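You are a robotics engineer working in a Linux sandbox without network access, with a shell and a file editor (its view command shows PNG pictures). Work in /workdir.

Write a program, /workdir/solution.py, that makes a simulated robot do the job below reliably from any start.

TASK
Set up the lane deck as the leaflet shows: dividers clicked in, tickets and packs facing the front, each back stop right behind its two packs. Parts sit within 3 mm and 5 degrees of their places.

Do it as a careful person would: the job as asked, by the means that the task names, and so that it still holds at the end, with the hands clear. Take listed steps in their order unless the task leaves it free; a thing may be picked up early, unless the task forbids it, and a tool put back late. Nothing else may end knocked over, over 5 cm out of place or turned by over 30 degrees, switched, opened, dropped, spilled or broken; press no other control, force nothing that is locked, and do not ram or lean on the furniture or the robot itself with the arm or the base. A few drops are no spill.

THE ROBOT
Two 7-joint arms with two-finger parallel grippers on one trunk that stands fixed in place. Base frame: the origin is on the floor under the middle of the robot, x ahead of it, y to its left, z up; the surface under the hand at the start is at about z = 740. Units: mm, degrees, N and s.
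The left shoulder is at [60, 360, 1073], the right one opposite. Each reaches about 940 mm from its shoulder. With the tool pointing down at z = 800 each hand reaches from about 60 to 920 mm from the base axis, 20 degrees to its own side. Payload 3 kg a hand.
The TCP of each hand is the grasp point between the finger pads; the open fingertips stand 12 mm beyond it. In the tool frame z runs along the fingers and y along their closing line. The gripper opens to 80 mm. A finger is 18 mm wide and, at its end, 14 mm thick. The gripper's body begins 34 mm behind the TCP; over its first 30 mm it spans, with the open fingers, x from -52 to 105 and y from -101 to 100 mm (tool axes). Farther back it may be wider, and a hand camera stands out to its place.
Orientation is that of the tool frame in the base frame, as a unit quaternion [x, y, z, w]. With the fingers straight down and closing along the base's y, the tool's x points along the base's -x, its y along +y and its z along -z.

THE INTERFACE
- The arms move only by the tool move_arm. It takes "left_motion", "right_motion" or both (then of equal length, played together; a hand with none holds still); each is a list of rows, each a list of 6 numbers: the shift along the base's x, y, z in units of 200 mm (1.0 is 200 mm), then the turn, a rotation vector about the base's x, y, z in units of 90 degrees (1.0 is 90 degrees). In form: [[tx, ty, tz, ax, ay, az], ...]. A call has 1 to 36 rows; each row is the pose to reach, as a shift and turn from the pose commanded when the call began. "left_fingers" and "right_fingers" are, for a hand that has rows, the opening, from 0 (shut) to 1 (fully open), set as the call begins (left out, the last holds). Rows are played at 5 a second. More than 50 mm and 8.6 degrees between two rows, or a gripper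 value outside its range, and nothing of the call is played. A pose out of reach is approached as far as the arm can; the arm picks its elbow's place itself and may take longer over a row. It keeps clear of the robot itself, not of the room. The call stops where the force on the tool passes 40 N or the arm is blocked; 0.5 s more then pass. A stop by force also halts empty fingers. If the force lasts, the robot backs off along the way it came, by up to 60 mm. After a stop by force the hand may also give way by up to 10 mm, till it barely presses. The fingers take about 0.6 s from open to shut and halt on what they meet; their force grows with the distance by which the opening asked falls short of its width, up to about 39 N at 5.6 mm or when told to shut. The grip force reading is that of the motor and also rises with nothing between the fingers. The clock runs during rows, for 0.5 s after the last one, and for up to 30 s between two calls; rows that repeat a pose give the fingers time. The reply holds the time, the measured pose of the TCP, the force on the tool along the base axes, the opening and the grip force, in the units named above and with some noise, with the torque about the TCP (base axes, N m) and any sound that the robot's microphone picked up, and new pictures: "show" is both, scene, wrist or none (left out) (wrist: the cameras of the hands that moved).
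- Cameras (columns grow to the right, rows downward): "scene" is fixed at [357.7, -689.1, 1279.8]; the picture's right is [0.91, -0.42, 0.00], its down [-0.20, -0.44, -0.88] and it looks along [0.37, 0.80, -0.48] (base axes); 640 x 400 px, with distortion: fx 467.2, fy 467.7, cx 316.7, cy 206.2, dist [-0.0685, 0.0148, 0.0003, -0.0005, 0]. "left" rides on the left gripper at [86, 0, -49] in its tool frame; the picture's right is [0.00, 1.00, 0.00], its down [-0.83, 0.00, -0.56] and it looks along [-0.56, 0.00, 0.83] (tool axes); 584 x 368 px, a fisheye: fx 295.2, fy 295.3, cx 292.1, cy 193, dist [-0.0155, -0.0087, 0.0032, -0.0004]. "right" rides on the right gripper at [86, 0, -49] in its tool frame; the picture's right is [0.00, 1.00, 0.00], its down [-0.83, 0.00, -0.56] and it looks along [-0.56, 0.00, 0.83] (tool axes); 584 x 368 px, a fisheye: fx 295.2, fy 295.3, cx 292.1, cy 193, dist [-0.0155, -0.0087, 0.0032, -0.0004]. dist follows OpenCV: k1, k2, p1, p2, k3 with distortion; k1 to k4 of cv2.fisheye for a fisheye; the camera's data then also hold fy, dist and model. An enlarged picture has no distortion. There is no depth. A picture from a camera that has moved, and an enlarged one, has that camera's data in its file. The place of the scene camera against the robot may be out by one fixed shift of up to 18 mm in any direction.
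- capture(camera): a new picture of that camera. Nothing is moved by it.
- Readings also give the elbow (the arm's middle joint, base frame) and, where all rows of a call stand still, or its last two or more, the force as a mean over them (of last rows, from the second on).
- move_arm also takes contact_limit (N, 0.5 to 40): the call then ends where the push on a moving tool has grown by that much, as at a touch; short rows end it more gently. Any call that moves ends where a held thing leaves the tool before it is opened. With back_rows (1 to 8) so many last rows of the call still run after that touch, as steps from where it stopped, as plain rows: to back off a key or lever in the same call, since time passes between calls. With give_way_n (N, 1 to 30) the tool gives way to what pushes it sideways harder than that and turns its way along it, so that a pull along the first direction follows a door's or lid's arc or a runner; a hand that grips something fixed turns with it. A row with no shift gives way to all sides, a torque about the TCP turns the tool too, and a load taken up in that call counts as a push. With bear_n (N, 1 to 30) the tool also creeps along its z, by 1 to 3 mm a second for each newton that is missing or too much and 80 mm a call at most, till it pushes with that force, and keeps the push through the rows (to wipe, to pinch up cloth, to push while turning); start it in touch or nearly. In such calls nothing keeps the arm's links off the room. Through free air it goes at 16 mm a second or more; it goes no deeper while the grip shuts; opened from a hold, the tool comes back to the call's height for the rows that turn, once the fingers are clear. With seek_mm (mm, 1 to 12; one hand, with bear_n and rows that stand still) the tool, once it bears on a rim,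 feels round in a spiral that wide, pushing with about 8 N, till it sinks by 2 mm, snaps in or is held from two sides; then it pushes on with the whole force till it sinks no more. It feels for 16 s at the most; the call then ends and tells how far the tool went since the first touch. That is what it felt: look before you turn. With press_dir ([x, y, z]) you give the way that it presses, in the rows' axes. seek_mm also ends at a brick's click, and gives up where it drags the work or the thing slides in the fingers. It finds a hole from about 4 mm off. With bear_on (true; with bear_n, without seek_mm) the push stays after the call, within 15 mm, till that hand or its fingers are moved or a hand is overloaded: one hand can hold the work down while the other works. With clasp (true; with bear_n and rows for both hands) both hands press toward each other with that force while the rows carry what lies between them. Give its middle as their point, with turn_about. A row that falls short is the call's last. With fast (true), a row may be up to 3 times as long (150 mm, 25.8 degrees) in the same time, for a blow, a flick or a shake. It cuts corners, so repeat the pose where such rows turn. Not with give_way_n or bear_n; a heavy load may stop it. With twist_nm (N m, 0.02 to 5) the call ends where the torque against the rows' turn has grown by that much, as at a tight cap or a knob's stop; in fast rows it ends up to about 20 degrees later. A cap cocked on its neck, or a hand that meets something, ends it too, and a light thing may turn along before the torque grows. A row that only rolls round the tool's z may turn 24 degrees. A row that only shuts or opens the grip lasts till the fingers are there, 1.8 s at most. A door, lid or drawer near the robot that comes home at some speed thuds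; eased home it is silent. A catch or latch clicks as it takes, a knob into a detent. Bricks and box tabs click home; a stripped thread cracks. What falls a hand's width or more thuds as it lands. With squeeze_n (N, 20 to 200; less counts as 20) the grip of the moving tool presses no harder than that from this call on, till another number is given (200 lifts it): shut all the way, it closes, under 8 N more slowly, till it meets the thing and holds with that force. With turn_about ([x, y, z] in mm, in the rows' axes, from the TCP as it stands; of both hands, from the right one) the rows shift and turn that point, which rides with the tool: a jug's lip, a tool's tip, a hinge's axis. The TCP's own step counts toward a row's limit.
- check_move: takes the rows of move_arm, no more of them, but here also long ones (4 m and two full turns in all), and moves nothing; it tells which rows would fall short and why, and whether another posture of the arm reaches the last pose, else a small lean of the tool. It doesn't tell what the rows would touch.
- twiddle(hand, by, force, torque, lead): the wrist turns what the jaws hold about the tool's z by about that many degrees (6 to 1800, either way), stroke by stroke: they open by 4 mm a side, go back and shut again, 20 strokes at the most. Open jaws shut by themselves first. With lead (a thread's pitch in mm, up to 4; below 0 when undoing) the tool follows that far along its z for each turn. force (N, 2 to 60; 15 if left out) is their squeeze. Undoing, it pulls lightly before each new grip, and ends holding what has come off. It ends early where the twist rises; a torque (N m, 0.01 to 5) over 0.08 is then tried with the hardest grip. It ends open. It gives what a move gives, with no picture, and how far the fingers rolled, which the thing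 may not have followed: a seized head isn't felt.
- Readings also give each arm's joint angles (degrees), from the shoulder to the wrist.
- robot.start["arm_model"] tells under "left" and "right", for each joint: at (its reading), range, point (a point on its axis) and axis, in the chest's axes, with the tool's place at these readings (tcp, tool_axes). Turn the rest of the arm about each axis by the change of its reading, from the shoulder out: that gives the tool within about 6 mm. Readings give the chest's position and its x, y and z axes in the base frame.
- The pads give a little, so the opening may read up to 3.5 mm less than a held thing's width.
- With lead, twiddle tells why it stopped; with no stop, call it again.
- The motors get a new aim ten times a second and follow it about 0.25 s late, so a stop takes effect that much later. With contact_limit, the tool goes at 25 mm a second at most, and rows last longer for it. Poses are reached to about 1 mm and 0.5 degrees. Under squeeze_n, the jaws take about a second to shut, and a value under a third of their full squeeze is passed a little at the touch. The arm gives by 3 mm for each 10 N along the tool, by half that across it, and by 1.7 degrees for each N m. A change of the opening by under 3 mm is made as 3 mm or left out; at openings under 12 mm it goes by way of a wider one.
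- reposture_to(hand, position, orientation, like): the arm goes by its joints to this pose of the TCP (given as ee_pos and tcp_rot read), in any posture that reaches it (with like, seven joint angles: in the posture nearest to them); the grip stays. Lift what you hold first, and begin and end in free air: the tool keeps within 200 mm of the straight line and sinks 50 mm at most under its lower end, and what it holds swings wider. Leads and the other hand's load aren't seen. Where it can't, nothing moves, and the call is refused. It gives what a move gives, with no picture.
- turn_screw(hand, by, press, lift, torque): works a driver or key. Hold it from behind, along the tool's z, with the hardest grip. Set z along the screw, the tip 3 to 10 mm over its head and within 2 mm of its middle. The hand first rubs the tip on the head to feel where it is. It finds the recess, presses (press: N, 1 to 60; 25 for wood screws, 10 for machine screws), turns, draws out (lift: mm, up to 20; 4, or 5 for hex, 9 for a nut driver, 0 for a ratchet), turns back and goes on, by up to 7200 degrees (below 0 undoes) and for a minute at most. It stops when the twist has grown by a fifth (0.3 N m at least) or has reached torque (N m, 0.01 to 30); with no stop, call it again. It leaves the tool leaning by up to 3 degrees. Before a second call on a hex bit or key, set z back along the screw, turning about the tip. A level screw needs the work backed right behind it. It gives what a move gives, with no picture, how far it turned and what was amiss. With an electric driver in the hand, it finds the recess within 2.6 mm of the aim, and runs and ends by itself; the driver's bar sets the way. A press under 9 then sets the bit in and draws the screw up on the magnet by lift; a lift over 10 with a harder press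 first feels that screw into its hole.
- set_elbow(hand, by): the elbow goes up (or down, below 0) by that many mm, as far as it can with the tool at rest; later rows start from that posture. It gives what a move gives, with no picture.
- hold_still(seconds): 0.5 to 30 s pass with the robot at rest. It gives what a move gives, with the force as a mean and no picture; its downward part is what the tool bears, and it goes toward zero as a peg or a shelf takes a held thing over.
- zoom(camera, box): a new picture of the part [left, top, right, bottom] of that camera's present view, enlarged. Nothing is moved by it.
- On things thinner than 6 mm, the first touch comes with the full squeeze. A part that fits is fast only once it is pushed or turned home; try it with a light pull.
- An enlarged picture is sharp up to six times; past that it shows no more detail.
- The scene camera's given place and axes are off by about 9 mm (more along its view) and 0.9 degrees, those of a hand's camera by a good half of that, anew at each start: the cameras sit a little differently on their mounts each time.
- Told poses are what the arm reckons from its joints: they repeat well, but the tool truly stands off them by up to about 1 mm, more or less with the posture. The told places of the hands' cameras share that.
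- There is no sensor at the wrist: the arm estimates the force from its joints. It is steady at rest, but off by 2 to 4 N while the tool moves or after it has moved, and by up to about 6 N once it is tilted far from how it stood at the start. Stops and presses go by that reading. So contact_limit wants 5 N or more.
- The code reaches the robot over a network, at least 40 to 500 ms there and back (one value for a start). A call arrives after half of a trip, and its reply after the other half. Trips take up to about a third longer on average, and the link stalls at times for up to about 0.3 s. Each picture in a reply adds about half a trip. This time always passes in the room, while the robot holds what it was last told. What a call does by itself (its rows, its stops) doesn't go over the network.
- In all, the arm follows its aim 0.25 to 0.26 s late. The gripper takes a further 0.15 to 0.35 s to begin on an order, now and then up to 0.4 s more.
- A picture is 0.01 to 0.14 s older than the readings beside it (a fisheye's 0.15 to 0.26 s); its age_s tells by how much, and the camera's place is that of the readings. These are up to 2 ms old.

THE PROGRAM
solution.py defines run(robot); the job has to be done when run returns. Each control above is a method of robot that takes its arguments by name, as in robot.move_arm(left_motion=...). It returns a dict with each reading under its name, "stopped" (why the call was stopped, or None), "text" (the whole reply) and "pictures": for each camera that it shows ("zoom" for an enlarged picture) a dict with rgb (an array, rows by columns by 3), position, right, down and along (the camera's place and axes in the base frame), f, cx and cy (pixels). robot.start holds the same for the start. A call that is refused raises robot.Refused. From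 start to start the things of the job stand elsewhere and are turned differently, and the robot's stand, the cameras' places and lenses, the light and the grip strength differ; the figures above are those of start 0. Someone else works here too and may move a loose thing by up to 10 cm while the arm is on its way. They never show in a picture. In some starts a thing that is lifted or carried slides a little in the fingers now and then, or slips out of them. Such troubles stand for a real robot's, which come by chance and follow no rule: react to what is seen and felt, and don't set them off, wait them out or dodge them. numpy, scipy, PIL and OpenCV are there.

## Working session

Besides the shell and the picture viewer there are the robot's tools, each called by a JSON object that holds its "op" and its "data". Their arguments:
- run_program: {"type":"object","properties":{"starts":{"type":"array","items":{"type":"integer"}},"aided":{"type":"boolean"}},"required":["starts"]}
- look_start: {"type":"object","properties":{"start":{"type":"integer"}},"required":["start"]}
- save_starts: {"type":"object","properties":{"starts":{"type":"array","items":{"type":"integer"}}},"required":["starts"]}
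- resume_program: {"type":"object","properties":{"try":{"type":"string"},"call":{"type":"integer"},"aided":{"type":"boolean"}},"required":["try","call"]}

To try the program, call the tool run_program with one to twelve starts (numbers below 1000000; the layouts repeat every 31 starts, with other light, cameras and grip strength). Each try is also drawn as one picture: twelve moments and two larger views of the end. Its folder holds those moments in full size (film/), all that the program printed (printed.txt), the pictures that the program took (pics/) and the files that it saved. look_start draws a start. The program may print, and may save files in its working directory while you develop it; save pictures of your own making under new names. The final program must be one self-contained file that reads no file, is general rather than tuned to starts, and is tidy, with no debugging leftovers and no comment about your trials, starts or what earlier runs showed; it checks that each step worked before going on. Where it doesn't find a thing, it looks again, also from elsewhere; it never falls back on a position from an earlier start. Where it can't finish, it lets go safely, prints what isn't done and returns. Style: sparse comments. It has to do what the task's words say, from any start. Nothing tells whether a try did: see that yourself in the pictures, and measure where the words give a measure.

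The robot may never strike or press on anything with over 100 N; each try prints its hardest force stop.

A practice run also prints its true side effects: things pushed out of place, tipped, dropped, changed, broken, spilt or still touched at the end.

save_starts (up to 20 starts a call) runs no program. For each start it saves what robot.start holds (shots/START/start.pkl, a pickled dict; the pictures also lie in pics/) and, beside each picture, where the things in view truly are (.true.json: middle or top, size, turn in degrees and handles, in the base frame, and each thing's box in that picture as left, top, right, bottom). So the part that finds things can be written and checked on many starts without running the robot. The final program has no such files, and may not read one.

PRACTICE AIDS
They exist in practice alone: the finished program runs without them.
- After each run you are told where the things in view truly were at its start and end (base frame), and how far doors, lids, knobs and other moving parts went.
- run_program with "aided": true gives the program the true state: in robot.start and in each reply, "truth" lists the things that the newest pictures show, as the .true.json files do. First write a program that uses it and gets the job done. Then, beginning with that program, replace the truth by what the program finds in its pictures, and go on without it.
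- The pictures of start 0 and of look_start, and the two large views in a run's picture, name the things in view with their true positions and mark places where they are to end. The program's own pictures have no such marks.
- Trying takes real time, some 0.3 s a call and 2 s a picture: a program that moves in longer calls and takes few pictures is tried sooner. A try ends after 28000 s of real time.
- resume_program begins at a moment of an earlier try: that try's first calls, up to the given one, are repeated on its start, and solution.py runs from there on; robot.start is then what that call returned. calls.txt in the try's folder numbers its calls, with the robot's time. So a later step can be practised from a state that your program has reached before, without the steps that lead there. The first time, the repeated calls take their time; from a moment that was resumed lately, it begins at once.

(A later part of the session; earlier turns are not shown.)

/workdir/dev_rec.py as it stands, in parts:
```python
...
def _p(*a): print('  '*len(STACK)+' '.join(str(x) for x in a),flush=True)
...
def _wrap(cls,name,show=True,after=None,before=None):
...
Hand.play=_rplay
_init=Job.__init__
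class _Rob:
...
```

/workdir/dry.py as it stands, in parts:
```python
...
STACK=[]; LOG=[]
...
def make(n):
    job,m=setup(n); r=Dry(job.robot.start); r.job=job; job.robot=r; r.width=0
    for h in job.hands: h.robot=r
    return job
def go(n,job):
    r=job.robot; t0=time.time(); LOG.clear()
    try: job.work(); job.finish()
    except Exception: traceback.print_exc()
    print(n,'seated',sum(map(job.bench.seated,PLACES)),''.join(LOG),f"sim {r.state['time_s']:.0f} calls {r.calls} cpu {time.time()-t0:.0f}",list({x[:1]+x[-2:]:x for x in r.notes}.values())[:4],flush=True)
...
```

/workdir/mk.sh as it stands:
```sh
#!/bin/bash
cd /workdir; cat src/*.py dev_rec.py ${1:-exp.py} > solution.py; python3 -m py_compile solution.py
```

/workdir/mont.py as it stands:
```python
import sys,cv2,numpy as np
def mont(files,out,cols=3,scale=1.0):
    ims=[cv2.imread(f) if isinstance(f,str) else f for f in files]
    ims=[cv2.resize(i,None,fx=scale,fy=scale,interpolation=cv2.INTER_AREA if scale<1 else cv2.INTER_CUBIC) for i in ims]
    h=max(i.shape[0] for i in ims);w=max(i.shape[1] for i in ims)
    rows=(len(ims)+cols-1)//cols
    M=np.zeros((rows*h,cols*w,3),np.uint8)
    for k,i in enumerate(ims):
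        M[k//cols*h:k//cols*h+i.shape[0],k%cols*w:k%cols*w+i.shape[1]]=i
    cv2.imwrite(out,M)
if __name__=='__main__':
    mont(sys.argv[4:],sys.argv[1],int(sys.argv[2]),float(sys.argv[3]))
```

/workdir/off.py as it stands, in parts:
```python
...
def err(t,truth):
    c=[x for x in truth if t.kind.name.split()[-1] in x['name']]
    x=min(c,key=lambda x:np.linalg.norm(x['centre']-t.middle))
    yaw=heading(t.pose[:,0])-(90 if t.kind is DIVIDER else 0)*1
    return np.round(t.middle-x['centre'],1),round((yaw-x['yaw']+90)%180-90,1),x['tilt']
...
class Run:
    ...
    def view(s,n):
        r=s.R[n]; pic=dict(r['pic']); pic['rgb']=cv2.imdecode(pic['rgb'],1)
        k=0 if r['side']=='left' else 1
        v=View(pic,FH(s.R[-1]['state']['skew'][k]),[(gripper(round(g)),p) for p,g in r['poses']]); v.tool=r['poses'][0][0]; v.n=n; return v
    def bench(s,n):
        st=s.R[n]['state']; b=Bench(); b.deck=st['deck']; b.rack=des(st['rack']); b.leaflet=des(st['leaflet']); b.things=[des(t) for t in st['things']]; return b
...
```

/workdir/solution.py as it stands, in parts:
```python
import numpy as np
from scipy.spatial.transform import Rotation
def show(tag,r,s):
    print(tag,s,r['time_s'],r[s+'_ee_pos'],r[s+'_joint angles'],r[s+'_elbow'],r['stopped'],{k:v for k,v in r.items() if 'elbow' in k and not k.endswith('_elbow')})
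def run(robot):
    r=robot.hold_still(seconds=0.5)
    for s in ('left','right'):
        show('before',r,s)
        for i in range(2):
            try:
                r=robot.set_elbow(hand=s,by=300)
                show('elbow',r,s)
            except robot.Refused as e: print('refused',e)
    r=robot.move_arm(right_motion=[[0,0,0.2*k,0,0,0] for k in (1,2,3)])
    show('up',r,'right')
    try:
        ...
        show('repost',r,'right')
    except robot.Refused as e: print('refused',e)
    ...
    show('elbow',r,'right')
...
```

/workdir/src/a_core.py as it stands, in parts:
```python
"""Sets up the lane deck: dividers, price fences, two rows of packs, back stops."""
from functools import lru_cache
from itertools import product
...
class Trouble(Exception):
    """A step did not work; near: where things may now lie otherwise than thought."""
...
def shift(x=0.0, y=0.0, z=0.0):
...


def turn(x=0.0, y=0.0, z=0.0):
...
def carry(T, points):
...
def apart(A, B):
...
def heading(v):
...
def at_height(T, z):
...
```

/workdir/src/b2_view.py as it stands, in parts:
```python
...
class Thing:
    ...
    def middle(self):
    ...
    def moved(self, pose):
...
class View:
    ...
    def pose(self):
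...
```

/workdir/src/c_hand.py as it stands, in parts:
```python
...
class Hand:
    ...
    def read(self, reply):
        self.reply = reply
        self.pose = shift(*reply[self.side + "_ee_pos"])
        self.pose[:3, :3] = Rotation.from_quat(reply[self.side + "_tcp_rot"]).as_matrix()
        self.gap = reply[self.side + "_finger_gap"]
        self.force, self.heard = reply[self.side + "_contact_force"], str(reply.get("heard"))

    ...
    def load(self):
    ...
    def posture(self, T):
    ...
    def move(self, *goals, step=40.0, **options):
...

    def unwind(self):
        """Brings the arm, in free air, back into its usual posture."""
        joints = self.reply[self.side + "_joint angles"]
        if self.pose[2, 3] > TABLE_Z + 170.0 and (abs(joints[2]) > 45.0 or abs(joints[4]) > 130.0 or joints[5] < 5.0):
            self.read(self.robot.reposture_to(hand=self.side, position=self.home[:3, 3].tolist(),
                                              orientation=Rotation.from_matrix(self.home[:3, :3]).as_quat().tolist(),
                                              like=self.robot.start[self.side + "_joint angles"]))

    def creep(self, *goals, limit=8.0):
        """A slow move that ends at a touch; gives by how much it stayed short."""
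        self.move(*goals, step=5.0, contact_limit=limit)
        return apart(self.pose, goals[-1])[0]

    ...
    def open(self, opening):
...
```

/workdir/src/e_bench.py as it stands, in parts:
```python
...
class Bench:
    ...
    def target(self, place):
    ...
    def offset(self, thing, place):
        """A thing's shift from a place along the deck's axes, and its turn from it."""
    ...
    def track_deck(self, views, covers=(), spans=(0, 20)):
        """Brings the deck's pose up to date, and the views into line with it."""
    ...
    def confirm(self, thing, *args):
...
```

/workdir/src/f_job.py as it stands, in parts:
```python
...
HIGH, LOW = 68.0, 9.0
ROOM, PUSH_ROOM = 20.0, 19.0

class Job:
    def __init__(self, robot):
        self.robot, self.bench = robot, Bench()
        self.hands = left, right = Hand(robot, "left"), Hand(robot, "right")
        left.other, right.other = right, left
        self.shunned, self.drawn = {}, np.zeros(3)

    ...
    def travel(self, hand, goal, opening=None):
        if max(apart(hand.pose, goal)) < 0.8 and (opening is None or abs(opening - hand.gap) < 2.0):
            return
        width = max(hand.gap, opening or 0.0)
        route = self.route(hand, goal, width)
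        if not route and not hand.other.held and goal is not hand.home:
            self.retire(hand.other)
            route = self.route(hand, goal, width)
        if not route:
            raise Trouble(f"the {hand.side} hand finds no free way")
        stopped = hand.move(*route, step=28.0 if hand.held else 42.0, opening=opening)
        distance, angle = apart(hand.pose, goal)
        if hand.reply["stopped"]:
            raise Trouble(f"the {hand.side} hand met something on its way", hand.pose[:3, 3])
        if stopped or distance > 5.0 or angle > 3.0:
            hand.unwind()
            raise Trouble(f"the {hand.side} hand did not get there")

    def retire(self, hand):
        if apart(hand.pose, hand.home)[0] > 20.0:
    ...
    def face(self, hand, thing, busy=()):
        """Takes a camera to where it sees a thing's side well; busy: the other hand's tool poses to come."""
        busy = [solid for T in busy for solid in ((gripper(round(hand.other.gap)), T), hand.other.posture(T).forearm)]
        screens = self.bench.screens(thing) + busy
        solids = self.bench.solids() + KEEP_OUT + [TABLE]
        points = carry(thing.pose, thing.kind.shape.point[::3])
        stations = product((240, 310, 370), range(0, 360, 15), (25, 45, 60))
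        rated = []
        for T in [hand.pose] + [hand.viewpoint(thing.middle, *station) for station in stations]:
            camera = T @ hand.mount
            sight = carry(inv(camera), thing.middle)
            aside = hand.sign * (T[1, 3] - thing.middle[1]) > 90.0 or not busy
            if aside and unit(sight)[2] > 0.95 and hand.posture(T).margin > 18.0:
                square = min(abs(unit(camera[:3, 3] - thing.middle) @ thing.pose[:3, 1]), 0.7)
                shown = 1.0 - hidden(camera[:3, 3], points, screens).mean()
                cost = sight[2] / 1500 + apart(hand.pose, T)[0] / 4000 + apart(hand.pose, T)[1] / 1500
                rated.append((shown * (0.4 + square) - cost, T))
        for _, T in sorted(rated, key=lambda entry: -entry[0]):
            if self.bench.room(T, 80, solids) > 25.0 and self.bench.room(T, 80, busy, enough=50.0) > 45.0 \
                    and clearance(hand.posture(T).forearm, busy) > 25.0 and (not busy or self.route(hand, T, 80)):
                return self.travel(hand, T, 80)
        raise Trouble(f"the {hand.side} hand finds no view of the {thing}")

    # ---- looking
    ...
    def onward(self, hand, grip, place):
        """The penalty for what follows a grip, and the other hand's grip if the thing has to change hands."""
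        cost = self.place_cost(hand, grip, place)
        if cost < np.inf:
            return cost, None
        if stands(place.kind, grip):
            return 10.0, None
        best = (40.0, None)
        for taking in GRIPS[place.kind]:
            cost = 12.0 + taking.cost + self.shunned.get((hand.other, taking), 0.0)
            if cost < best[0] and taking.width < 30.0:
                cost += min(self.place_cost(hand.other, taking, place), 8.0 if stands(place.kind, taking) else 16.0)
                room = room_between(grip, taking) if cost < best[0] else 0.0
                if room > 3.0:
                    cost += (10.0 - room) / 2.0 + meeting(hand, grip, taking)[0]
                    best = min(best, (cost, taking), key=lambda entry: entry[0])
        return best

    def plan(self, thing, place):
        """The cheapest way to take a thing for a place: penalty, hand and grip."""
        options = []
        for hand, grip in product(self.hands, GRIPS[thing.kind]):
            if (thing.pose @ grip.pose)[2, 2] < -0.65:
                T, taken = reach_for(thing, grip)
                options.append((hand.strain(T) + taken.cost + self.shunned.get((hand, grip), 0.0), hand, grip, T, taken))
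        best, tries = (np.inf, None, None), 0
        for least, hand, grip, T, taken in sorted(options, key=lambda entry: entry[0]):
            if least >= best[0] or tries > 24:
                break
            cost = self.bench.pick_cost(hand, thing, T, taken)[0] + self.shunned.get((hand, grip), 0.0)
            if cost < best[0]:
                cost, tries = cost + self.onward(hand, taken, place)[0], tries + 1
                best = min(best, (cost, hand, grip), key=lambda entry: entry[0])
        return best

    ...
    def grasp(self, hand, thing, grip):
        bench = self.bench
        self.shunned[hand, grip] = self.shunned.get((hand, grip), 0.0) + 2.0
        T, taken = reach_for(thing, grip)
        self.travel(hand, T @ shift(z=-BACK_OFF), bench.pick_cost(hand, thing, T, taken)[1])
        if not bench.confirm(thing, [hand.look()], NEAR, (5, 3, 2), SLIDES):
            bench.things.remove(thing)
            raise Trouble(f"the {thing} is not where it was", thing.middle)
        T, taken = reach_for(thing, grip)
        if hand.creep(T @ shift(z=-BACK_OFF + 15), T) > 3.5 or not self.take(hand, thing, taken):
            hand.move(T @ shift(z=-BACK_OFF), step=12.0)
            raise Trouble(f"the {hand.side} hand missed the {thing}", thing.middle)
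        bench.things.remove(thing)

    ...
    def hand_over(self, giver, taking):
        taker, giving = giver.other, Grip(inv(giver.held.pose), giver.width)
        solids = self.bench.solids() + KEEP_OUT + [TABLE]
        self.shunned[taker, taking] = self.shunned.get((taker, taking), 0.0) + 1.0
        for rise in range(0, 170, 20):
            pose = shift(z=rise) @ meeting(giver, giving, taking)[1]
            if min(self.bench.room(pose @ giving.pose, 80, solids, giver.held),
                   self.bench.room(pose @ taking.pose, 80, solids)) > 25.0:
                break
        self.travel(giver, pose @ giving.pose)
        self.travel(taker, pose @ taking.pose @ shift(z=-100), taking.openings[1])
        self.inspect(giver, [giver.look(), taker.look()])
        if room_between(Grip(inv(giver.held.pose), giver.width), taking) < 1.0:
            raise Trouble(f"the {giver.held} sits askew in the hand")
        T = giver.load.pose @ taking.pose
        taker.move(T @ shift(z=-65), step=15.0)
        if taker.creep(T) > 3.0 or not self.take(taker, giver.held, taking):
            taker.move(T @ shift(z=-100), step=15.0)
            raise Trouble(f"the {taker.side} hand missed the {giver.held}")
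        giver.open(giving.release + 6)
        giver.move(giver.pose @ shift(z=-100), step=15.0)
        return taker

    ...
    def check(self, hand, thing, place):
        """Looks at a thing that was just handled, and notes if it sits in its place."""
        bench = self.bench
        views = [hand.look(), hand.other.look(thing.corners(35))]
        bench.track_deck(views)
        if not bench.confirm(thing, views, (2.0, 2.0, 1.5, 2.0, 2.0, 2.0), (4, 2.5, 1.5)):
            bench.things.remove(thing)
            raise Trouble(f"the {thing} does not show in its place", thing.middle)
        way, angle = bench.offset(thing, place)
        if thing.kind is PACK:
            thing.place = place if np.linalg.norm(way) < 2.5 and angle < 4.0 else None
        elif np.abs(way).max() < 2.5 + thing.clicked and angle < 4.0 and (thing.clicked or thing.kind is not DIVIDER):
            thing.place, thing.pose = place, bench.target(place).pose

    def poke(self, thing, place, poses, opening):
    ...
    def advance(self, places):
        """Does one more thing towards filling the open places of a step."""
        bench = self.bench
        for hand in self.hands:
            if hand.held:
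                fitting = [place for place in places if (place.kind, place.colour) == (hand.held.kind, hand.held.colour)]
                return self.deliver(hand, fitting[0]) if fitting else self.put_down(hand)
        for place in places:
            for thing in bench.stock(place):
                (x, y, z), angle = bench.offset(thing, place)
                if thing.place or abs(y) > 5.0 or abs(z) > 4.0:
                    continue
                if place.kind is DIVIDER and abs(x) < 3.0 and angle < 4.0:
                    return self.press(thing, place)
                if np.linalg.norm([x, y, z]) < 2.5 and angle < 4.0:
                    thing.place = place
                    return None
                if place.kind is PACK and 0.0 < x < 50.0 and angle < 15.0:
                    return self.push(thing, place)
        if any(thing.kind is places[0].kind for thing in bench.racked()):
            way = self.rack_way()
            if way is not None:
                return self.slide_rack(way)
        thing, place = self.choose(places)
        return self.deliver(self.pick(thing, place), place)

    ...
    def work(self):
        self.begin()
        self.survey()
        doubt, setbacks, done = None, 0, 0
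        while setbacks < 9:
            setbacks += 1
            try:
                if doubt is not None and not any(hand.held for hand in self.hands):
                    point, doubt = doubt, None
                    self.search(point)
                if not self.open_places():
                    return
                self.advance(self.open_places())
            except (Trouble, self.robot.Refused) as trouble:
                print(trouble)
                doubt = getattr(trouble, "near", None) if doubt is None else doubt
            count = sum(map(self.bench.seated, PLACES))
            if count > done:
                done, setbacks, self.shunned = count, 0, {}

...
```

```bash
cd /workdir && cat dry.py off.py; ls runs/015*; grep -n -B12 -A14 "^push" runs/015*/printed.txt | cut -c1-200 | head -60
```

```text
# dry run of the motion logic with perfect sight
from t10 import *
import off,traceback
class Dry(FR):
    def __init__(s,st):
        s.start=st; s.state={k:v for k,v in st.items() if k!='pictures'}; s.state.update(stopped=None,time_s=0.); s.job=None; s.notes=[]; s.calls=0
    def move_arm(s,**k):
        s.calls+=1
        for h in s.job.hands:
            rows=k.get(h.side+'_motion')
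            if not rows: continue
            assert 1<=len(rows)<=36
            if k.get(h.side+'_fingers') is not None:
                g=80*k[h.side+'_fingers']; s.state[h.side+'_finger_gap']=g if g>0 else s.width
            prev=h.pose; gap=round(s.state[h.side+'_finger_gap'])
            for r in rows:
                T=turn(*np.array(r[3:])*90)@h.pose; T[:3,3]=h.pose[:3,3]+200*np.array(r[:3])
                d,a=apart(prev,T)
                if d>50 or a>8.6: raise s.Refused(f'row {d:.0f} {a:.1f}')
                prev=T; p=h.posture(T)
                if p.margin<-6: s.notes.append(('margin',round(p.spare),round(p.swivel),round(p.bend),round(p.roll),*STACK))
                if d>0.1:
                    c=clearance((gripper(gap),T),h.other.arm,20)
                    if c<3: s.notes.append(('hands',round(c),*STACK))
                    c=clearance((gripper(gap),T),s.job.bench.solids()+KEEP_OUT,5)
                    if c<-1 and not {'grasp','let_go','push','press','slide_rack'}&set(STACK): s.notes.append(('touch',round(c),*STACK))
                    if h.held:
                        c=clearance((h.held.kind.bulk,T@h.held.pose),[x for x in s.job.bench.solids() if x[0] not in(DECK,RACK.shape)]+KEEP_OUT,5)
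                        if c<-2.5 and 'slide_rack' not in STACK: s.notes.append(('load',round(c),*STACK))
            s.state['time_s']+=0.7+0.2*len(rows)
            s.state[h.side+'_ee_pos']=T[:3,3]; s.state[h.side+'_tcp_rot']=Rotation.from_matrix(T[:3,:3]).as_quat()
            F=p.forearm[1]; s.state[h.side+'_elbow']=carry(F,[0,0,400])
        return dict(s.state)
STACK=[]; LOG=[]
def wrap_(name):
    f=getattr(Job,name)
    def g(self,*a,**k):
        STACK.append(name)
        if name in('hand_over','put_down','slide_rack','retire','press','search') and (name!='retire' or apart(a[0].pose,a[0].home)[0]>20): LOG.append(name[0].upper() if name!='search' else '?')
        try: return f(self,*a,**k)
        finally: STACK.pop()
    setattr(Job,name,g)
for n in 'grasp let_go push press hand_over put_down slide_rack insert face travel retire search pick'.split(): wrap_(n)
Hand.look=lambda s,p=None:None
Bench.confirm=lambda s,*a:True
Bench.track_deck=lambda s,*a,**k:None
Job.inspect=lambda s,*a,**k:None
Job.click=lambda s,h:True
_take=Job.take
def take(s,h,t,g): s.robot.width=g.width; r=_take(s,h,t,g); s.robot.width=0; return r
Job.take=take
def begin(s):
    for h in s.hands:
        s.retire(h.other); s.tour(h,s.bench.deck[:3,3],DECK_VIEWS)
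def survey(s,leaning=False):
    for h in s.hands:
        s.retire(h.other); s.tour(h,(690,s.bench.deck[1,3]+260*h.sign,760),ROUND_VIEWS)
Job.begin=begin; Job.survey=survey; Bench.take_stock=lambda s,*a,**k:None
_T=Trouble.__init__
def _ti(s,text,near=None):
    _T(s,text,near)
    f=sys._getframe(1); L=f.f_locals
    if 'goal' in L:
        h=L['hand']; b=L['self'].bench; so=b.solids()+KEEP_OUT+[TABLE]
        d=lambda T:(T[:3,3].round(),T[:3,2].round(2),round(b.room(T,L['width'],so,h.held)),round(b.room(T,L['width'],h.other.arm,h.held)),round(clearance(h.posture(T).forearm,h.other.arm+[b.leaflet.solid])),round(h.posture(T).margin))
        print('  ',STACK,str(h.held),L['width'],'start',*d(h.pose),'goal',*d(L['goal']),'other',h.other.pose[:3,3].round())
Trouble.__init__=_ti
def make(n):
    job,m=setup(n); r=Dry(job.robot.start); r.job=job; job.robot=r; r.width=0
    for h in job.hands: h.robot=r
    return job
def go(n,job):
    r=job.robot; t0=time.time(); LOG.clear()
    try: job.work(); job.finish()
    except Exception: traceback.print_exc()
    print(n,'seated',sum(map(job.bench.seated,PLACES)),''.join(LOG),f"sim {r.state['time_s']:.0f} calls {r.calls} cpu {time.time()-t0:.0f}",list({x[:1]+x[-2:]:x for x in r.notes}.values())[:4],flush=True)
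if __name__=='__main__':
    for n in map(int,sys.argv[1:]) if sys.argv[1:] else range(31): go(n,make(n))
import pickle,glob,json,time,sys,os
exec(''.join(open(f).read() for f in sorted(glob.glob('/workdir/src/*.py'))))
from mont import mont
np.set_printoptions(suppress=True,linewidth=170,precision=2)
class FH:
    def __init__(s,skew=None): s.skew=np.zeros(6) if skew is None else skew
def draw(view,things,k=1.0,pts=None):
    im=cv2.resize(view.picture['rgb'][:,:,::-1].copy(),None,fx=k,fy=k,interpolation=cv2.INTER_CUBIC)
    for t in things:
        i=outline(view,t,[o.solid for o in things if o is not t])
        for u,v in view.project(carry(t.pose,t.solid[0].point[i])): cv2.circle(im,(int((u+.5)*k*8-4),int((v+.5)*k*8-4)),8,(0,255,255) if t.kind is not PACK else (255,255,0),-1,cv2.LINE_AA,3)
    if pts is not None:
        for u,v in view.project(pts): cv2.circle(im,(int((u+.5)*k*8-4),int((v+.5)*k*8-4)),8,(0,0,255),-1,cv2.LINE_AA,3)
    return cv2.rotate(im,cv2.ROTATE_180)
def load_survey(s,run='011'):
    f=f'/workdir/cache_{run}_{s}.pkl'
    R=pickle.load(open(f'/workdir/runs/{run}_start{s}/rec.pkl','rb'))
    H={'left':FH(),'right':FH()}
    mk=lambda r:View(r['pic'],H[r['side']],[(gripper(r['gap']),r['pose'])])
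    if os.path.exists(f): deck,H['left'].skew,H['right'].skew=pickle.load(open(f,'rb'))
    else:
        deck,m=max((spot([mk(r)],shift(640,0,768),RIMS,(180,260),np.arange(-21,22,3)) for r in R if r['tag']=='start'),key=lambda a:a[1])
        V=[mk(r) for r in R if r['tag']=='cal']; deck=calibrate(V,deck)
        print('cal',len(V),deck[:3,3],heading(deck[:,0]),H['left'].skew,H['right'].skew,np.std([v.nudge for v in V],0))
        pickle.dump((deck,H['left'].skew,H['right'].skew),open(f,'wb'))
    T={}
    for r in R:
        for t in r['truth'] or []: T[(t['name'],tuple(t['centre']))]=t
    return deck,[mk(r) for r in R if r['tag'] in('start','survey')],list(T.values())
def err(t,truth):
    c=[x for x in truth if t.kind.name.split()[-1] in x['name']]
    x=min(c,key=lambda x:np.linalg.norm(x['centre']-t.middle))
    yaw=heading(t.pose[:,0])-(90 if t.kind is DIVIDER else 0)*1
    return np.round(t.middle-x['centre'],1),round((yaw-x['yaw']+90)%180-90,1),x['tilt']
KINDS={k.name:k for k in (DIVIDER,FENCE,STOP,PACK,RACK,LEAFLET)}
def des(x):
    if not x: return None
    t=Thing(KINDS[x[0]],x[1],x[2].copy()); t.place=None if x[3] is None else PLACES[x[3]]; t.clicked=x[4]; return t
class Run:
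    def __init__(s,name):
        s.R=pickle.load(open(glob.glob(f'/workdir/runs/{name}*/rec.pkl')[0],'rb'))
    def view(s,n):
        r=s.R[n]; pic=dict(r['pic']); pic['rgb']=cv2.imdecode(pic['rgb'],1)
        k=0 if r['side']=='left' else 1
        v=View(pic,FH(s.R[-1]['state']['skew'][k]),[(gripper(round(g)),p) for p,g in r['poses']]); v.tool=r['poses'][0][0]; v.n=n; return v
    def bench(s,n):
        st=s.R[n]['state']; b=Bench(); b.deck=st['deck']; b.rack=des(st['rack']); b.leaflet=des(st['leaflet']); b.things=[des(t) for t in st['things']]; return b
    def loads(s,n):
        r=s.R[n]; k=0 if r['side']=='left' else 1; out=[]
        for i,h in enumerate(r['state']['held']):
            if h: t=des(h); P=r['poses'][0 if i==k else 1][0]; t=t.moved(P@t.pose); t.tool=P; out.append(t)
        return out
    def show(s,ns,out='v/a.png',cols=3,k=1.0,over=True):
        ims=[]
        for n in ns:
            v=s.view(n); b=s.bench(n)
            im=draw(v,(b.things+s.loads(n)) if over else [],k*584/max(v.size)); cv2.putText(im,f"{n} {s.R[n]['side'][0]} {s.R[n]['tag'][-30:]}",(3,15),0,.5,(0,0,255),2); ims.append(im)
        mont(ims,out,cols)
runs/015_start32:
calls.txt
film
film.png
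pics
printed.txt
rec.pkl
solution.py

runs/015_start47:
calls.txt
film
film.png
pics
printed.txt
rec.pkl
solution.py
runs/015_start32/printed.txt-155-  CHECK violet pack -0.9 -0.0 -0.1 1.3 seated
runs/015_start32/printed.txt-156-pick <orange pack [ 505.  -333.7  768. ] h-58 u1.00> <orange pack [-46.   0.  28.] h-90 u1.00> t=461
runs/015_start32/printed.txt-157-      confirm orange pack views[80] True [ 1.6 -0.7 -0.  -0.  -0.   0. ] 0.53 ERR [ 2.3 -0.5  0. ] y1.0 tilt0
runs/015_start32/printed.txt-158-  grasp right <orange pack [ 505.2 -335.7  768. ] h-58 u1.00> grip(w26 at[ 0.  0. 47.] in[ 0.  0. -1.]) t=465
runs/015_start32/printed.txt-159-      confirm orange pack views[81] True [-0.6  1.7  0.   0.   0.   2.1] 0.75 ERR [3.4 0.8 0. ] y3.1 tilt0
runs/015_start32/printed.txt-160-insert right <orange pack [-46.   0.  28.] h-90 u1.00> t=482
runs/015_start32/printed.txt-161-      deck [ 0.1 -0.2 -0.1] 1.0 [0.2, 0.2]
runs/015_start32/printed.txt-162-      inspect views[82, 83] [-1.6  0.5  1.5  0.1 -4.3 -0.1] 0.68 ERR [0.5 1.9 1. ] y-0.3 tilt0
runs/015_start32/printed.txt-163-  ~ right stopped in row 21 (right hand): the force on the tool changed by as mu  short 5.0 F [1.1, 0.7, 0.1] gap 25.7
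runs/015_start32/printed.txt-164-    deck [-0.1  0.1  0. ] 1.0 [0.2, 0.2]
runs/015_start32/printed.txt-165-    confirm orange pack views[84, 85] True [-2.1 -0.4 -2.5  0.1 -0.2 -0.7] 0.58 ERR [ 0.1  2.4 -0.1] y-0.4 tilt0
runs/015_start32/printed.txt-166-  CHECK orange pack 0.3 3.2 0.3 0.6 NOT SEATED
runs/015_start32/printed.txt:167:push <orange pack [578.1  12.4 795.9] h-90 u1.00> <orange pack [-46.   0.  28.] h-90 u1.00> t=505
runs/015_start32/printed.txt-168-      deck [-0.5  0.4 -0.1] 1.0 [0.2, 0.2]
runs/015_start32/printed.txt-169-      confirm orange pack views[86, 87] True [-0.9  0.1 -1.4  0.4 -0.6  1.9] 0.61 ERR [-0.3  0.8 -1.8] y1.9 tilt0
runs/015_start32/printed.txt-170-    CHECK orange pack -0.7 1.2 -1.4 2.0 seated
runs/015_start32/printed.txt-171-pick <green pack [ 539.3 -185.9  768. ] h-136 u1.00> <green pack [-46.  80.  28.] h-90 u1.00> t=519
runs/015_start32/printed.txt-172-      confirm green pack views[88] True [-0.5 -1.1 -0.   0.   0.  -0.4] 0.66 ERR [-0.2  0.3 -0. ] y1.4 tilt0
runs/015_start32/printed.txt-173-  grasp right <green pack [ 538.7 -184.6  768. ] h-137 u1.00> grip(w26 at[ 0.  0. 47.] in[ 0.  0. -1.]) t=522
runs/015_start32/printed.txt-174-      confirm green pack views[89] True [ 1.3  0.6 -0.  -0.   0.  -0.1] 0.69 ERR [-0.8 -0.9 -0. ] y1.3 tilt0
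runs/015_start32/printed.txt-175-insert right <green pack [-46.  80.  28.] h-90 u1.00> t=540
runs/015_start32/printed.txt-176-      deck [ 0.5 -0.  -0. ] 1.0 [0.1, 0.1]
runs/015_start32/printed.txt-177-      inspect views[90, 91] [ 1.   0.9 -0.2  0.6 -1.   0.3] 0.75 ERR [ 1.4 -1.4 -0.6] y0.4 tilt1
runs/015_start32/printed.txt-178-  ~ right   short 2.6 F [-1.1, 0.3, 4.2] gap 25.5
runs/015_start32/printed.txt-179-~ right   short 2.7 F [0.0, 1.3, 0.1] gap 32.5
runs/015_start32/printed.txt-180-    deck [ 0.  -0.2 -0. ] 1.0 [0.1, 0.1]
runs/015_start32/printed.txt-181-    confirm green pack views[92, 93] True [-0.7 -0.6 -1.4  0.5  0.  -0.1] 0.7 ERR [ 0.8 -1.2 -1.3] y0.7 tilt0
runs/015_start32/printed.txt-182-  CHECK green pack -1.0 1.3 -0.9 0.7 seated
runs/015_start32/printed.txt-183-pick <green pack [ 729.7 -336.6  768. ] h-60 u1.00> <green pack [-18.  80.  28.] h-90 u1.00> t=562
runs/015_start32/printed.txt-184-      confirm green pack views[94] True [ 1.1 -0.2 -0.   0.  -0.  -0.5] 0.63 ERR [ 0.  -1.6 -0. ] y-1.0 tilt0
runs/015_start32/printed.txt-185-  grasp right <green pack [ 730.  -337.8  768. ] h-61 u1.00> grip(w26 at[ 0.  0. 47.] in[ 0.  0. -1.]) t=567
runs/015_start32/printed.txt-186-      confirm green pack views[95] True [ 0.7  1.  -0.  -0.   0.   0.2] 0.58 ERR [ 1.3 -1.9 -0. ] y-0.9 tilt0
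runs/015_start32/printed.txt-187-insert right <green pack [-18.  80.  28.] h-90 u1.00> t=585
runs/015_start32/printed.txt-188-      deck [ 0.1 -0.2  0.1] 0.94 [0.1, 0.1]
runs/015_start32/printed.txt-189-      inspect views[96, 97] [ 1.2  0.9 -1.6  0.6 -2.6  0.6] 0.66 ERR [ 0.7 -1.7  0. ] y0.4 tilt1
runs/015_start32/printed.txt-190-  ~ right stopped in row 21 (right hand): the force on the tool changed by as mu  short 3.4 F [-0.3, -1.1, 0.0] gap 25.5
runs/015_start32/printed.txt-191-    deck [ 0.1  0.2 -0.3] 1.0 [0.0, 0.0]
runs/015_start32/printed.txt-192-    confirm green pack views[98, 99] True [-0.9 -0.3 -1.8  0.6  0.4  0.1] 0.67 ERR [ 0.7 -1.1 -0.9] y0.8 tilt0
runs/015_start32/printed.txt-193-  CHECK green pack 18.3 0.4 -0.5 0.7 NOT SEATED
runs/015_start32/printed.txt:194:push <green pack [624.7  89.9 795.1] h-90 u1.00> <green pack [-18.  80.  28.] h-90 u1.00> t=603
runs/015_start32/printed.txt-195-      deck [-0.9  0.2  0.2] 1.0 [0.0, 0.2]
runs/015_start32/printed.txt-196-      confirm green pack views[100, 101] True [-1.1  0.3 -0.5  0.   0.2 -0.5] 0.59 ERR [-0.6  0.7 -0.9] y-0.4 tilt0
runs/015_start32/printed.txt-197-    CHECK green pack 0.3 1.0 -0.5 0.5 seated
runs/015_start32/printed.txt-198-pick <orange pack [ 693.6 -186.2  768. ] h-101 u1.00> <orange pack [-18.   0.  28.] h-90 u1.00> t=619
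runs/015_start32/printed.txt-199-      confirm orange pack views[102] True [-2.4 -0.9 -0.   0.   0.   1.6] 0.68 ERR [ 0.2  0.3 -0. ] y0.0 tilt0
runs/015_start32/printed.txt-200-  grasp right <orange pack [ 693.  -183.6  768. ] h-99 u1.00> grip(w26 at[ 0.  0. 47.] in[ 0.  0. -1.]) t=624
runs/015_start32/printed.txt-201-      confirm orange pack views[103] True [ 0.1  2.8 -0.   0.   0.   1.4] 0.73 ERR [ 2.7 -0.1 -0. ] y1.6 tilt0
runs/015_start32/printed.txt-202-insert right <orange pack [-18.   0.  28.] h-90 u1.00> t=641
runs/015_start32/printed.txt-203-      deck [ 0.6 -0.2  0.1] 0.94 [0.1, 0.1]
runs/015_start32/printed.txt-204-      inspect views[104, 105] [ 1.9  0.7  1.3  0.2 -5.9 -0.1] 0.62 ERR [0.8 1.4 1.8] y-0.1 tilt1
runs/015_start32/printed.txt-205-  ~ right stopped in row 20 (right hand): the force on the tool changed by as mu  short 6.0 F [0.0, 2.8, 1.1] gap 25.5
runs/015_start32/printed.txt-206-the orange pack does not go into its place
runs/015_start32/printed.txt-207-insert right <orange pack [-18.   0.  28.] h-90 u1.00> t=660
runs/015_start32/printed.txt-208-      deck [ 0.1 -0.2  0. ] 0.97 [0.1, 0.1]
```

```bash
cd /workdir && ls -l --time-style=full-iso runs/01[89]*/printed.txt | awk '{print $7,$9}'; tail -qn1 runs/01[5-9]*/printed.txt; cat > t21.py <<'EOF'
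from off import *
E=[]
for name in ['015_start32','015_start47','018_start32','018_start37','018_start47','019_start37','019_start47']:
    R=Run(name)
    for n,r in enumerate(R.R[:-2]):
        if r['tag'].endswith('check') and R.R[n+1]['tag']==r['tag'] and (n==0 or R.R[n-1]['tag']!=r['tag']):
            b=R.bench(n); t=b.things[-1] if 'push' not in r['tag'] else None
            if t is None:
                c=[x for x in b.things if x.kind is PACK and not x.place and abs(carry(inv(b.deck),x.middle)[1])<130 and abs(carry(inv(b.deck),x.middle)[0])<70]
                t=c[0] if c else None
            if t is None or t.kind is not PACK: continue
            V=[R.view(n),R.view(n+1)]; b.track_deck(V)
            tr=R.R[n]['truth']+R.R[n+1]['truth']
            p0=t.pose.copy()
            b.confirm(t,V,(2.0,2.0,1.5,2.0,2.0,2.0),(4,2.5,1.5)); e1=err(t,tr); tilt=np.degrees(np.arccos(t.pose[2,2]))
            t.pose=shift(*t.middle[:2],b.deck[2,3])@turn(z=heading(t.pose[:,0]))
            ok=b.confirm(t,V,TIGHT,(3,1.5)); e2=err(t,tr)
            t0=t.moved(p0); e0=err(t0,tr)
            print(name,n,t,e0[0],e1[0],e1[1],round(tilt,1),e2[0],e2[1],ok)
            E.append(np.r_[e0[0],e1[0],e1[1],e2[0],e2[1]])
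E=np.array(E); print(E.mean(0)); print(E.std(0))
EOF
python t21.py
```

```text
12:07:30.500686580 runs/018_start32/printed.txt
12:07:11.456685991 runs/018_start37/printed.txt
12:04:15.192680542 runs/018_start47/printed.txt
13:37:41.952853896 runs/019_start37/printed.txt
13:35:42.608850206 runs/019_start47/printed.txt
real 881 sim 719.0 looks 110
real 319 sim 277.3 looks 36
left hand would fall short: row 1, 2, 3, 4, 5, 6 (row 1: joint 5, 6 at its end (1 is at the shoulder); short by 32.0 mm and 1.0 degrees; another posture of the arm reaches the last pose)
real 293 sim 296.7 looks 53
real 293 sim 289.4 looks 53
real 757 sim 506.8 looks 80
real 739 sim 474.4 looks 84
real 562 sim 399.1 looks 46
real 1255 sim 939.0 looks 116
real 1136 sim 880.2 looks 110
015_start32 78 violet pack [ 0.6 -1.2  1.3] [ 0.5 -0.8  0.5] -0.2 0.4 [ 0.8 -1.  -0.4] -0.3 True
015_start32 84 orange pack [0.6 0.2 2.4] [ 0.5 -1.1  0.7] 0.0 1.5 [ 0.4 -1.2 -0.4] -0.0 True
015_start32 86 orange pack [-0.2 -0.3 -0.4] [-0.3 -0.5  0.5] -0.2 0.5 [ 0.2 -0.7 -0.4] -0.4 True
015_start32 92 green pack [ 1.7 -1.9  0.1] [ 1.1 -2.1 -0.5] -0.4 0.2 [ 1.1 -2.  -0.4] -0.5 True
015_start32 98 green pack [ 1.2 -1.8  0.9] [ 0.8 -1.9 -0.5] -0.3 0.6 [ 0.6 -1.8 -0.4] -0.4 True
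015_start32 100 green pack [-1.  -0.4 -0.4] [ 0.6 -0.1  0.5] 0.3 1.0 [ 0.7 -0.3 -0.4] 0.2 True
019_start37 82 violet pack [0.1 1.4 0.7] [0.  1.4 2.3] -0.8 0.8 [ 0.4  1.6 -0.7] -0.9 True
019_start37 84 violet pack [-0.9  0.5 -0.7] [-0.1  0.5  1. ] -0.5 0.8 [ 0.1  0.4 -0.7] -0.3 True
019_start37 90 orange pack [ 0.  -0.4 -0. ] [-0.1 -0.7  0.7] -0.5 1.1 [-0.1 -0.8 -0.7] -0.7 True
019_start37 96 green pack [-0.2  1.3 -0.1] [0.8 1.  0.1] -0.7 0.7 [ 0.9  0.8 -0.7] -0.7 True
019_start47 92 violet pack [ 0.2 -0.9 -0. ] [ 0.3 -0.2  0.6] 0.1 1.1 [ 0.  -0.6 -0.3] 0.3 True
[ 0.19 -0.32  0.35  0.37 -0.41  0.54 -0.29  0.46 -0.51 -0.5  -0.34]
[0.77 1.06 0.87 0.43 1.05 0.72 0.32 0.37 1.03 0.15 0.36]
```

```bash
cd /workdir && python - <<'EOF'
import re
def sub(f,a,b):
    s=open(f).read(); assert s.count(a)==1,(f,a,s.count(a)); open(f,'w').write(s.replace(a,b))
f='src/c_hand.py'
sub(f,'''        self.gap = reply[self.side + "_finger_gap"]
''','''        self.gap, self.joints = reply[self.side + "_finger_gap"], reply[self.side + "_joint angles"]
''')
s=open(f).read()
i=s.index('    def unwind(self):'); j=s.index('    def creep(')
s=s[:i]+'''    def lift_elbow(self):
        """The elbow sags sideways as the arm moves about; raising it keeps the shoulder off its limits."""
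        before = np.inf
        while 15.0 < abs(self.joints[2]) < before - 5.0:
            before = abs(self.joints[2])
            self.read(self.robot.set_elbow(hand=self.side, by=300))

    @property
    def wound(self):
        return abs(self.joints[2]) > 70.0 or abs(self.joints[4]) > 140.0 or self.joints[5] < 0.0

    def unwind(self):
        """Takes the hand up and home, with the arm in its usual posture."""
        self.move(at_height(self.pose, max(self.pose[2, 3], TABLE_Z + 270.0)), step=28.0)
        if self.pose[2, 3] > TABLE_Z + 230.0:
            self.read(self.robot.reposture_to(hand=self.side, position=self.home[:3, 3].tolist(),
                                              orientation=Rotation.from_matrix(self.home[:3, :3]).as_quat().tolist(),
                                              like=[20.0 * self.sign, -30.0, 0.0, 150.0, 0.0, 60.0, -10.0 * self.sign]))

'''+s[j:]
open(f,'w').write(s)
f='src/f_job.py'
sub(f,'''        width = max(hand.gap, opening or 0.0)
        route = self.route(hand, goal, width)
''','''        if hand.wound:
            hand.unwind()
        width = max(hand.gap, opening or 0.0)
        route = self.route(hand, goal, width)
''')
sub(f,'''            raise Trouble(f"the {hand.side} hand did not get there")
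''','''            raise Trouble(f"the {hand.side} hand did not get there")
        hand.lift_elbow()
''')
sub(f,'ROOM, PUSH_ROOM = 20.0, 19.0','ROOM, PUSH_ROOM = 20.0, 23.0')
EOF
python - <<'EOF'
import pickle
s=pickle.load(open('/workdir/shots/0/start.pkl','rb'))
print(s['arm_model']['left']); print(s['left_joint angles'],s['right_joint angles'])
EOF
```

```text
{'at': [-3.26, -5.84, 0.09, 123.37, 0.07, 62.39, -3.09], 'range': [[-164.0, 164.0], [-99.0, 99.0], [-164.0, 164.0], [6.0, 174.0], [-164.0, 164.0], [-33.0, 179.0], [-209.0, 119.0]], 'point': [[60.0, 360.0, 0.0], [60.0, 360.0, 0.0], [27.9, 358.2, 314.4], [109.8, 362.7, 322.8], [487.9, 383.7, 218.4], [487.9, 383.7, 218.4], [575.9, 388.6, 111.6]], 'axis': [[0.0, 0.0, -1.0], [-0.0569, 0.9984, 0.0], [0.1016, 0.0058, -0.9948], [-0.0554, 0.9985, 0.0002], [-0.8854, -0.0492, 0.4622], [-0.056, 0.9984, -0.0009], [-0.0015, 0.0009, 1.0]], 'slides': [False, False, False, False, False, False, False], 'tcp': [576.1, 388.5, 11.6], 'tool_axes': [[-1.0, -0.0021, -0.0015], [-0.0021, 1.0, -0.0009], [0.0015, -0.0009, -1.0]]}
[-3.3, -5.8, 0.1, 123.4, 0.1, 62.4, -3.1] [22.2, -3.6, 6.8, 121.0, 0.5, 62.7, 28.8]
```

```bash
cd /workdir && python - <<'EOF'
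def sub(f,a,b):
    s=open(f).read(); assert s.count(a)==1,(f,a,s.count(a)); open(f,'w').write(s.replace(a,b))
sub('src/c_hand.py','like=[20.0 * self.sign, -30.0, 0.0, 150.0, 0.0, 60.0, -10.0 * self.sign]))','like=self.robot.start[self.side + "_joint angles"]))')
f='src/f_job.py'
sub(f,'''        way, angle = bench.offset(thing, place)
        if thing.kind is PACK:
            thing.place = place if np.linalg.norm(way) < 2.5 and angle < 4.0 else None
        elif np.abs(way).max() < 2.5 + thing.clicked and angle < 4.0 and (thing.clicked or thing.kind is not DIVIDER):
            thing.place, thing.pose = place, bench.target(place).pose
''','''        self.tries[place] += 1
        self.accept(thing, place)

    def accept(self, thing, place):
        """Notes a thing as seated if it is; a pack that has been corrected twice is given the whole tolerance."""
        bench = self.bench
        (x, y, z), angle = bench.offset(thing, place)
        if thing.kind is PACK:
            if abs(z) < 3.5 and thing.pose[2, 2] > np.cos(np.radians(4.0)):
                thing.pose = shift(*thing.middle[:2], bench.deck[2, 3]) @ turn(z=heading(thing.pose[:, 0]))
                miss = np.hypot(x, min(abs(y), LANE_PLAY))
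                close = miss < 2.9 if self.tries[place] > 2 else miss < 2.6 and x < 1.6
                thing.place = place if close and abs(y) < 5.0 and angle < 4.0 else None
        elif max(abs(x), abs(y), abs(z)) < 2.5 + thing.clicked and angle < 4.0:
            if thing.clicked or thing.kind is not DIVIDER:
                thing.place, thing.pose = place, bench.target(place).pose
        return thing.place is place
''')
sub(f,'''                if np.linalg.norm([x, y, z]) < 2.5 and angle < 4.0:
                    thing.place = place
                    return None
''','''                if self.accept(thing, place):
                    return None
''')
sub(f,'self.shunned, self.drawn = {}, np.zeros(3)','self.shunned, self.tries, self.drawn = Counter(), Counter(), np.zeros(3)')
s=open(f).read()
import re
s=s.replace('self.shunned.get((hand.other, taking), 0.0)','self.shunned[hand.other, taking]').replace('self.shunned[hand, grip] = self.shunned.get((hand, grip), 0.0) + 2.0','self.shunned[hand, grip] += 2').replace('self.shunned.get((hand, grip), 0.0)','self.shunned[hand, grip]').replace('self.shunned[taker, taking] = self.shunned.get((taker, taking), 0.0) + 1.0','self.shunned[taker, taking] += 1').replace('count, 0, {}','count, 0, Counter()')
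s=s.replace('ROOM, PUSH_ROOM = 20.0, 23.0','ROOM, PUSH_ROOM, LANE_PLAY = 20.0, 23.0, 2.3')
open(f,'w').write(s)
sub('src/a_core.py','from functools import','from collections import Counter\nfrom functools import')
sub('dev_rec.py',"_init=Job.__init__","""_wrap(Hand,'unwind'); _wrap(Hand,'lift_elbow',False,lambda s,r,m:abs(m[2])>15 and (abs(m[2])>45 or abs(s.joints[2])>20) and _p('elbow',s.side,m[:3],s.joints[:3]),lambda s:s.joints)
_init=Job.__init__""")
EOF
grep -n "shunned" src/f_job.py; ./mk.sh && timeout 300 python dry.py 16 6
```

```text
19:        self.shunned, self.tries, self.drawn = Counter(), Counter(), np.zeros(3)
201:            cost = 12.0 + taking.cost + self.shunned[hand.other, taking]
216:                options.append((hand.strain(T) + taken.cost + self.shunned[hand, grip], hand, grip, T, taken))
221:            cost = self.bench.pick_cost(hand, thing, T, taken)[0] + self.shunned[hand, grip]
239:        self.shunned[hand, grip] += 2
312:        self.shunned[taker, taking] += 1
560:                done, setbacks, self.shunned = count, 0, Counter()
16 seated 16 RRRRHRHRRSRRRRRS sim 854 calls 290 cpu 64 []
the left hand finds no view of the orange pack
the left hand finds no view of the orange pack
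the left hand finds no view of the orange pack
the left hand finds no view of the orange pack
the left hand finds no view of the orange pack
the left hand finds no view of the orange pack
the left hand finds no view of the orange pack
the left hand finds no view of the orange pack
the left hand finds no view of the orange pack
6 seated 11 RRRRSRRRRP sim 565 calls 195 cpu 33 []
```

```bash
cd /workdir && cat > t22.py <<'EOF'
from dry import *
job=make(6)
_f=Job.face
def face(s,hand,thing,busy=()):
    try: return _f(s,hand,thing,busy)
    except Trouble:
        print(STACK,hand.side,hand.pose[:3,3],'other',hand.other.pose.round(2),hand.other.gap,thing.middle,s.bench.deck[:3,3]); raise SystemExit
Job.face=face
go(6,job)
EOF
timeout 300 python t22.py
```

```text
['insert'] left [ 410.  470. 1050.] other [[  0.    -1.     0.   613.  ]
 [ -0.87  -0.    -0.5   11.5 ]
 [  0.5   -0.    -0.87 884.21]
 [  0.     0.     0.     1.  ]] 26 [613.  16. 820.] [608.  16. 768.]
```

```bash
cd /workdir && python - <<'EOF'
def sub(f,a,b):
    s=open(f).read(); assert s.count(a)==1,(f,a,s.count(a)); open(f,'w').write(s.replace(a,b))
f='src/f_job.py'
sub(f,'product((240, 310, 370), range(0, 360, 15), (25, 45, 60))','product((240, 310, 370, 460), range(0, 360, 15), (25, 45, 60))')
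sub(f,'''        raise Trouble(f"the {hand.side} hand finds no view of the {thing}")
''','''        return self.retire(hand)
''')
EOF
cat > t22.py <<'EOF'
from dry import *
_f=Job.face
def face(s,hand,thing,busy=()):
    _f(s,hand,thing,busy)
    d=np.linalg.norm((hand.pose@hand.mount)[:3,3]-thing.middle)
    if d>400: print('far',STACK,thing,hand.side,hand.pose[:3,3],d)
Job.face=face
for n in map(int,sys.argv[1:]): go(n,make(n))
EOF
(timeout 550 python t22.py 6 3 8 26 27 > /tmp/a.txt &  timeout 550 python t22.py 2 13 21 23 0 >/tmp/b.txt; wait); cat /tmp/a.txt /tmp/b.txt
```

```text
far ['insert'] divider right [ 607.73 -325.93  997.09] 441.09940082767594
far ['insert'] divider right [ 607.73 -165.93  997.09] 441.0994008276759
far ['insert'] orange price fence right [ 382.88 -220.74  991.59] 423.6900044036032
far ['insert'] green price fence right [ 382.88 -220.74  991.59] 484.692108108901
far ['insert'] violet pack left [ 350.1   147.01 1042.79] 459.99999999999983
far ['insert'] orange pack left [ 350.1   147.01 1042.79] 415.88845871452344
far ['insert'] orange pack left [ 353.71  164.98 1042.79] 459.9999999999999
6 seated 16 RRRRSRRRRS sim 773 calls 265 cpu 50 []
far ['insert'] divider right [ 626.5  -348.38  998.77] 441.0994243757002
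far ['insert'] divider right [ 626.5  -348.38  998.77] 514.8178361023907
far ['insert'] orange price fence right [ 362.2  -275.62  993.27] 411.0323944041462
far ['insert'] green price fence right [ 362.2  -275.62  993.27] 462.3799936191131
far ['insert'] orange pack left [ 319.99   66.76 1042.29] 460.00000000000006
far ['insert'] green pack left [ 319.99  146.76 1042.29] 460.00000000000006
far ['insert'] orange pack left [ 370.99   66.76 1042.29] 460.00000000000006
far ['insert'] violet pack left [ 545.98   63.1  1024.61] 409.316259108354
3 seated 16 RRRRRRSRPRRS sim 797 calls 276 cpu 56 []
far ['insert'] divider right [ 620.64 -322.43  996.81] 441.0993854767828
far ['insert'] divider right [ 620.64 -322.43  996.81] 514.8177694446754
far ['insert'] divider right [ 620.64 -322.43  996.81] 590.1745535042886
far ['insert'] orange price fence right [ 395.17 -217.73  991.31] 423.79482649894976
far ['insert'] green price fence right [ 395.17 -217.73  991.31] 484.87535504967656
far ['insert'] violet pack left [ 314.49   88.77 1042.68] 460.00000000000017
far ['insert'] orange pack left [ 314.49  168.77 1042.68] 460.00000000000017
far ['insert'] orange pack left [ 365.49  168.77 1042.68] 460.00000000000017
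far ['insert'] violet pack left [ 365.49   88.77 1042.68] 460.00000000000017
8 seated 16 RRRRSRRPRS sim 792 calls 276 cpu 50 []
far ['insert'] divider right [ 622.09 -284.79  996.81] 441.0993948490126
far ['insert'] divider right [ 622.09 -284.79  996.81] 514.8177855050563
far ['insert'] violet pack left [ 366.85  127.75 1042.18] 460.0000000000002
26 seated 16 RRRRHRRRPRR sim 791 calls 274 cpu 62 []
far ['insert'] divider right [ 619.95 -332.02  996.74] 441.0994212438799
far ['insert'] divider right [ 619.95 -332.02  996.74] 514.817830735661
far ['insert'] violet pack left [ 315.48   80.49 1042.92] 459.9999999999998
far ['insert'] orange pack left [ 315.48  160.49 1042.92] 459.9999999999998
27 seated 16 RRRRSRRRPRSR sim 788 calls 278 cpu 47 []
far ['insert'] divider right [ 627.48 -336.19  997.39] 441.09938845507105
far ['insert'] violet pack left [ 323.84   75.69 1042.73] 459.99999999999994
far ['insert'] orange pack left [ 323.84  155.69 1042.73] 459.99999999999994
2 seated 16 RRRRHRSRRRRSR sim 813 calls 281 cpu 59 []
far ['insert'] divider right [ 616.54 -332.83  996.67] 441.0993859774954
far ['insert'] divider right [ 616.54 -332.83  996.67] 514.8177703027033
far ['insert'] orange price fence right [ 390.81 -227.95  991.17] 423.794466866872
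far ['insert'] green pack left [412.98 247.16 997.01] 403.27859302841716
13 seated 16 RRRRHRSRRRRS sim 801 calls 273 cpu 62 []
far ['insert'] divider right [ 622.25 -224.46  996.81] 441.0993772065608
far ['insert'] orange price fence right [ 361.47 -233.45  991.31] 411.0972965786006
far ['insert'] green price fence right [ 361.47 -233.45  991.31] 462.4953778238956
far ['insert'] orange pack left [419.69 194.87 997.73] 423.67923439208454
far ['insert'] violet pack left [ 367.86   27.95 1042.73] 459.99999999999966
far ['insert'] orange pack left [ 367.86  107.95 1042.73] 459.99999999999966
21 seated 16 RRRRHRRRRR sim 747 calls 260 cpu 52 []
far ['insert'] divider right [ 620.82 -346.25  996.84] 441.09936918918635
far ['insert'] divider right [ 620.82 -346.25  996.84] 514.8177415340272
far ['insert'] orange price fence right [ 359.94 -275.83  991.34] 411.1036587783137
far ['insert'] green price fence right [ 359.94 -275.83  991.34] 462.50668808335337
far ['insert'] orange pack left [ 314.3    64.47 1042.64] 460.00000000000006
far ['insert'] green pack left [ 314.3   144.47 1042.64] 460.00000000000006
far ['insert'] orange pack left [ 365.3    64.47 1042.64] 460.00000000000006
far ['insert'] green pack left [ 365.3   144.47 1042.64] 460.00000000000006
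far ['insert'] violet pack left [ 365.3   -15.53 1042.64] 460.00000000000006
23 seated 16 RRRRRRSRRRS sim 779 calls 268 cpu 52 []
far ['insert'] divider right [ 625.57 -289.84  996.89] 441.09942295571176
far ['insert'] divider right [ 625.57 -289.84  996.89] 514.8178336690794
far ['insert'] divider right [ 625.54 -127.78 1041.89] 459.99999999999994
far ['insert'] violet pack left [ 372.4   122.09 1043.01] 460.0000000000001
far ['insert'] back stop right [ 745.83 -148.41  983.39] 427.1665096486898
0 seated 16 RRRRRRRR sim 719 calls 249 cpu 44 []
```

```bash
cd /workdir && python - <<'EOF'
def sub(f,a,b):
    s=open(f).read(); assert s.count(a)==1,(f,a,s.count(a)); open(f,'w').write(s.replace(a,b))
f='src/f_job.py'
sub(f,'''                cost = sight[2] / 1500 + apart(hand.pose, T)[0] / 4000 + apart(hand.pose, T)[1] / 1500
''','''                cost = max(sight[2], 4 * sight[2] - 1140) / 1500 + np.dot(apart(hand.pose, T), (1 / 4000, 1 / 1500))
''')
EOF
./mk.sh
```

```text
(no output)
```

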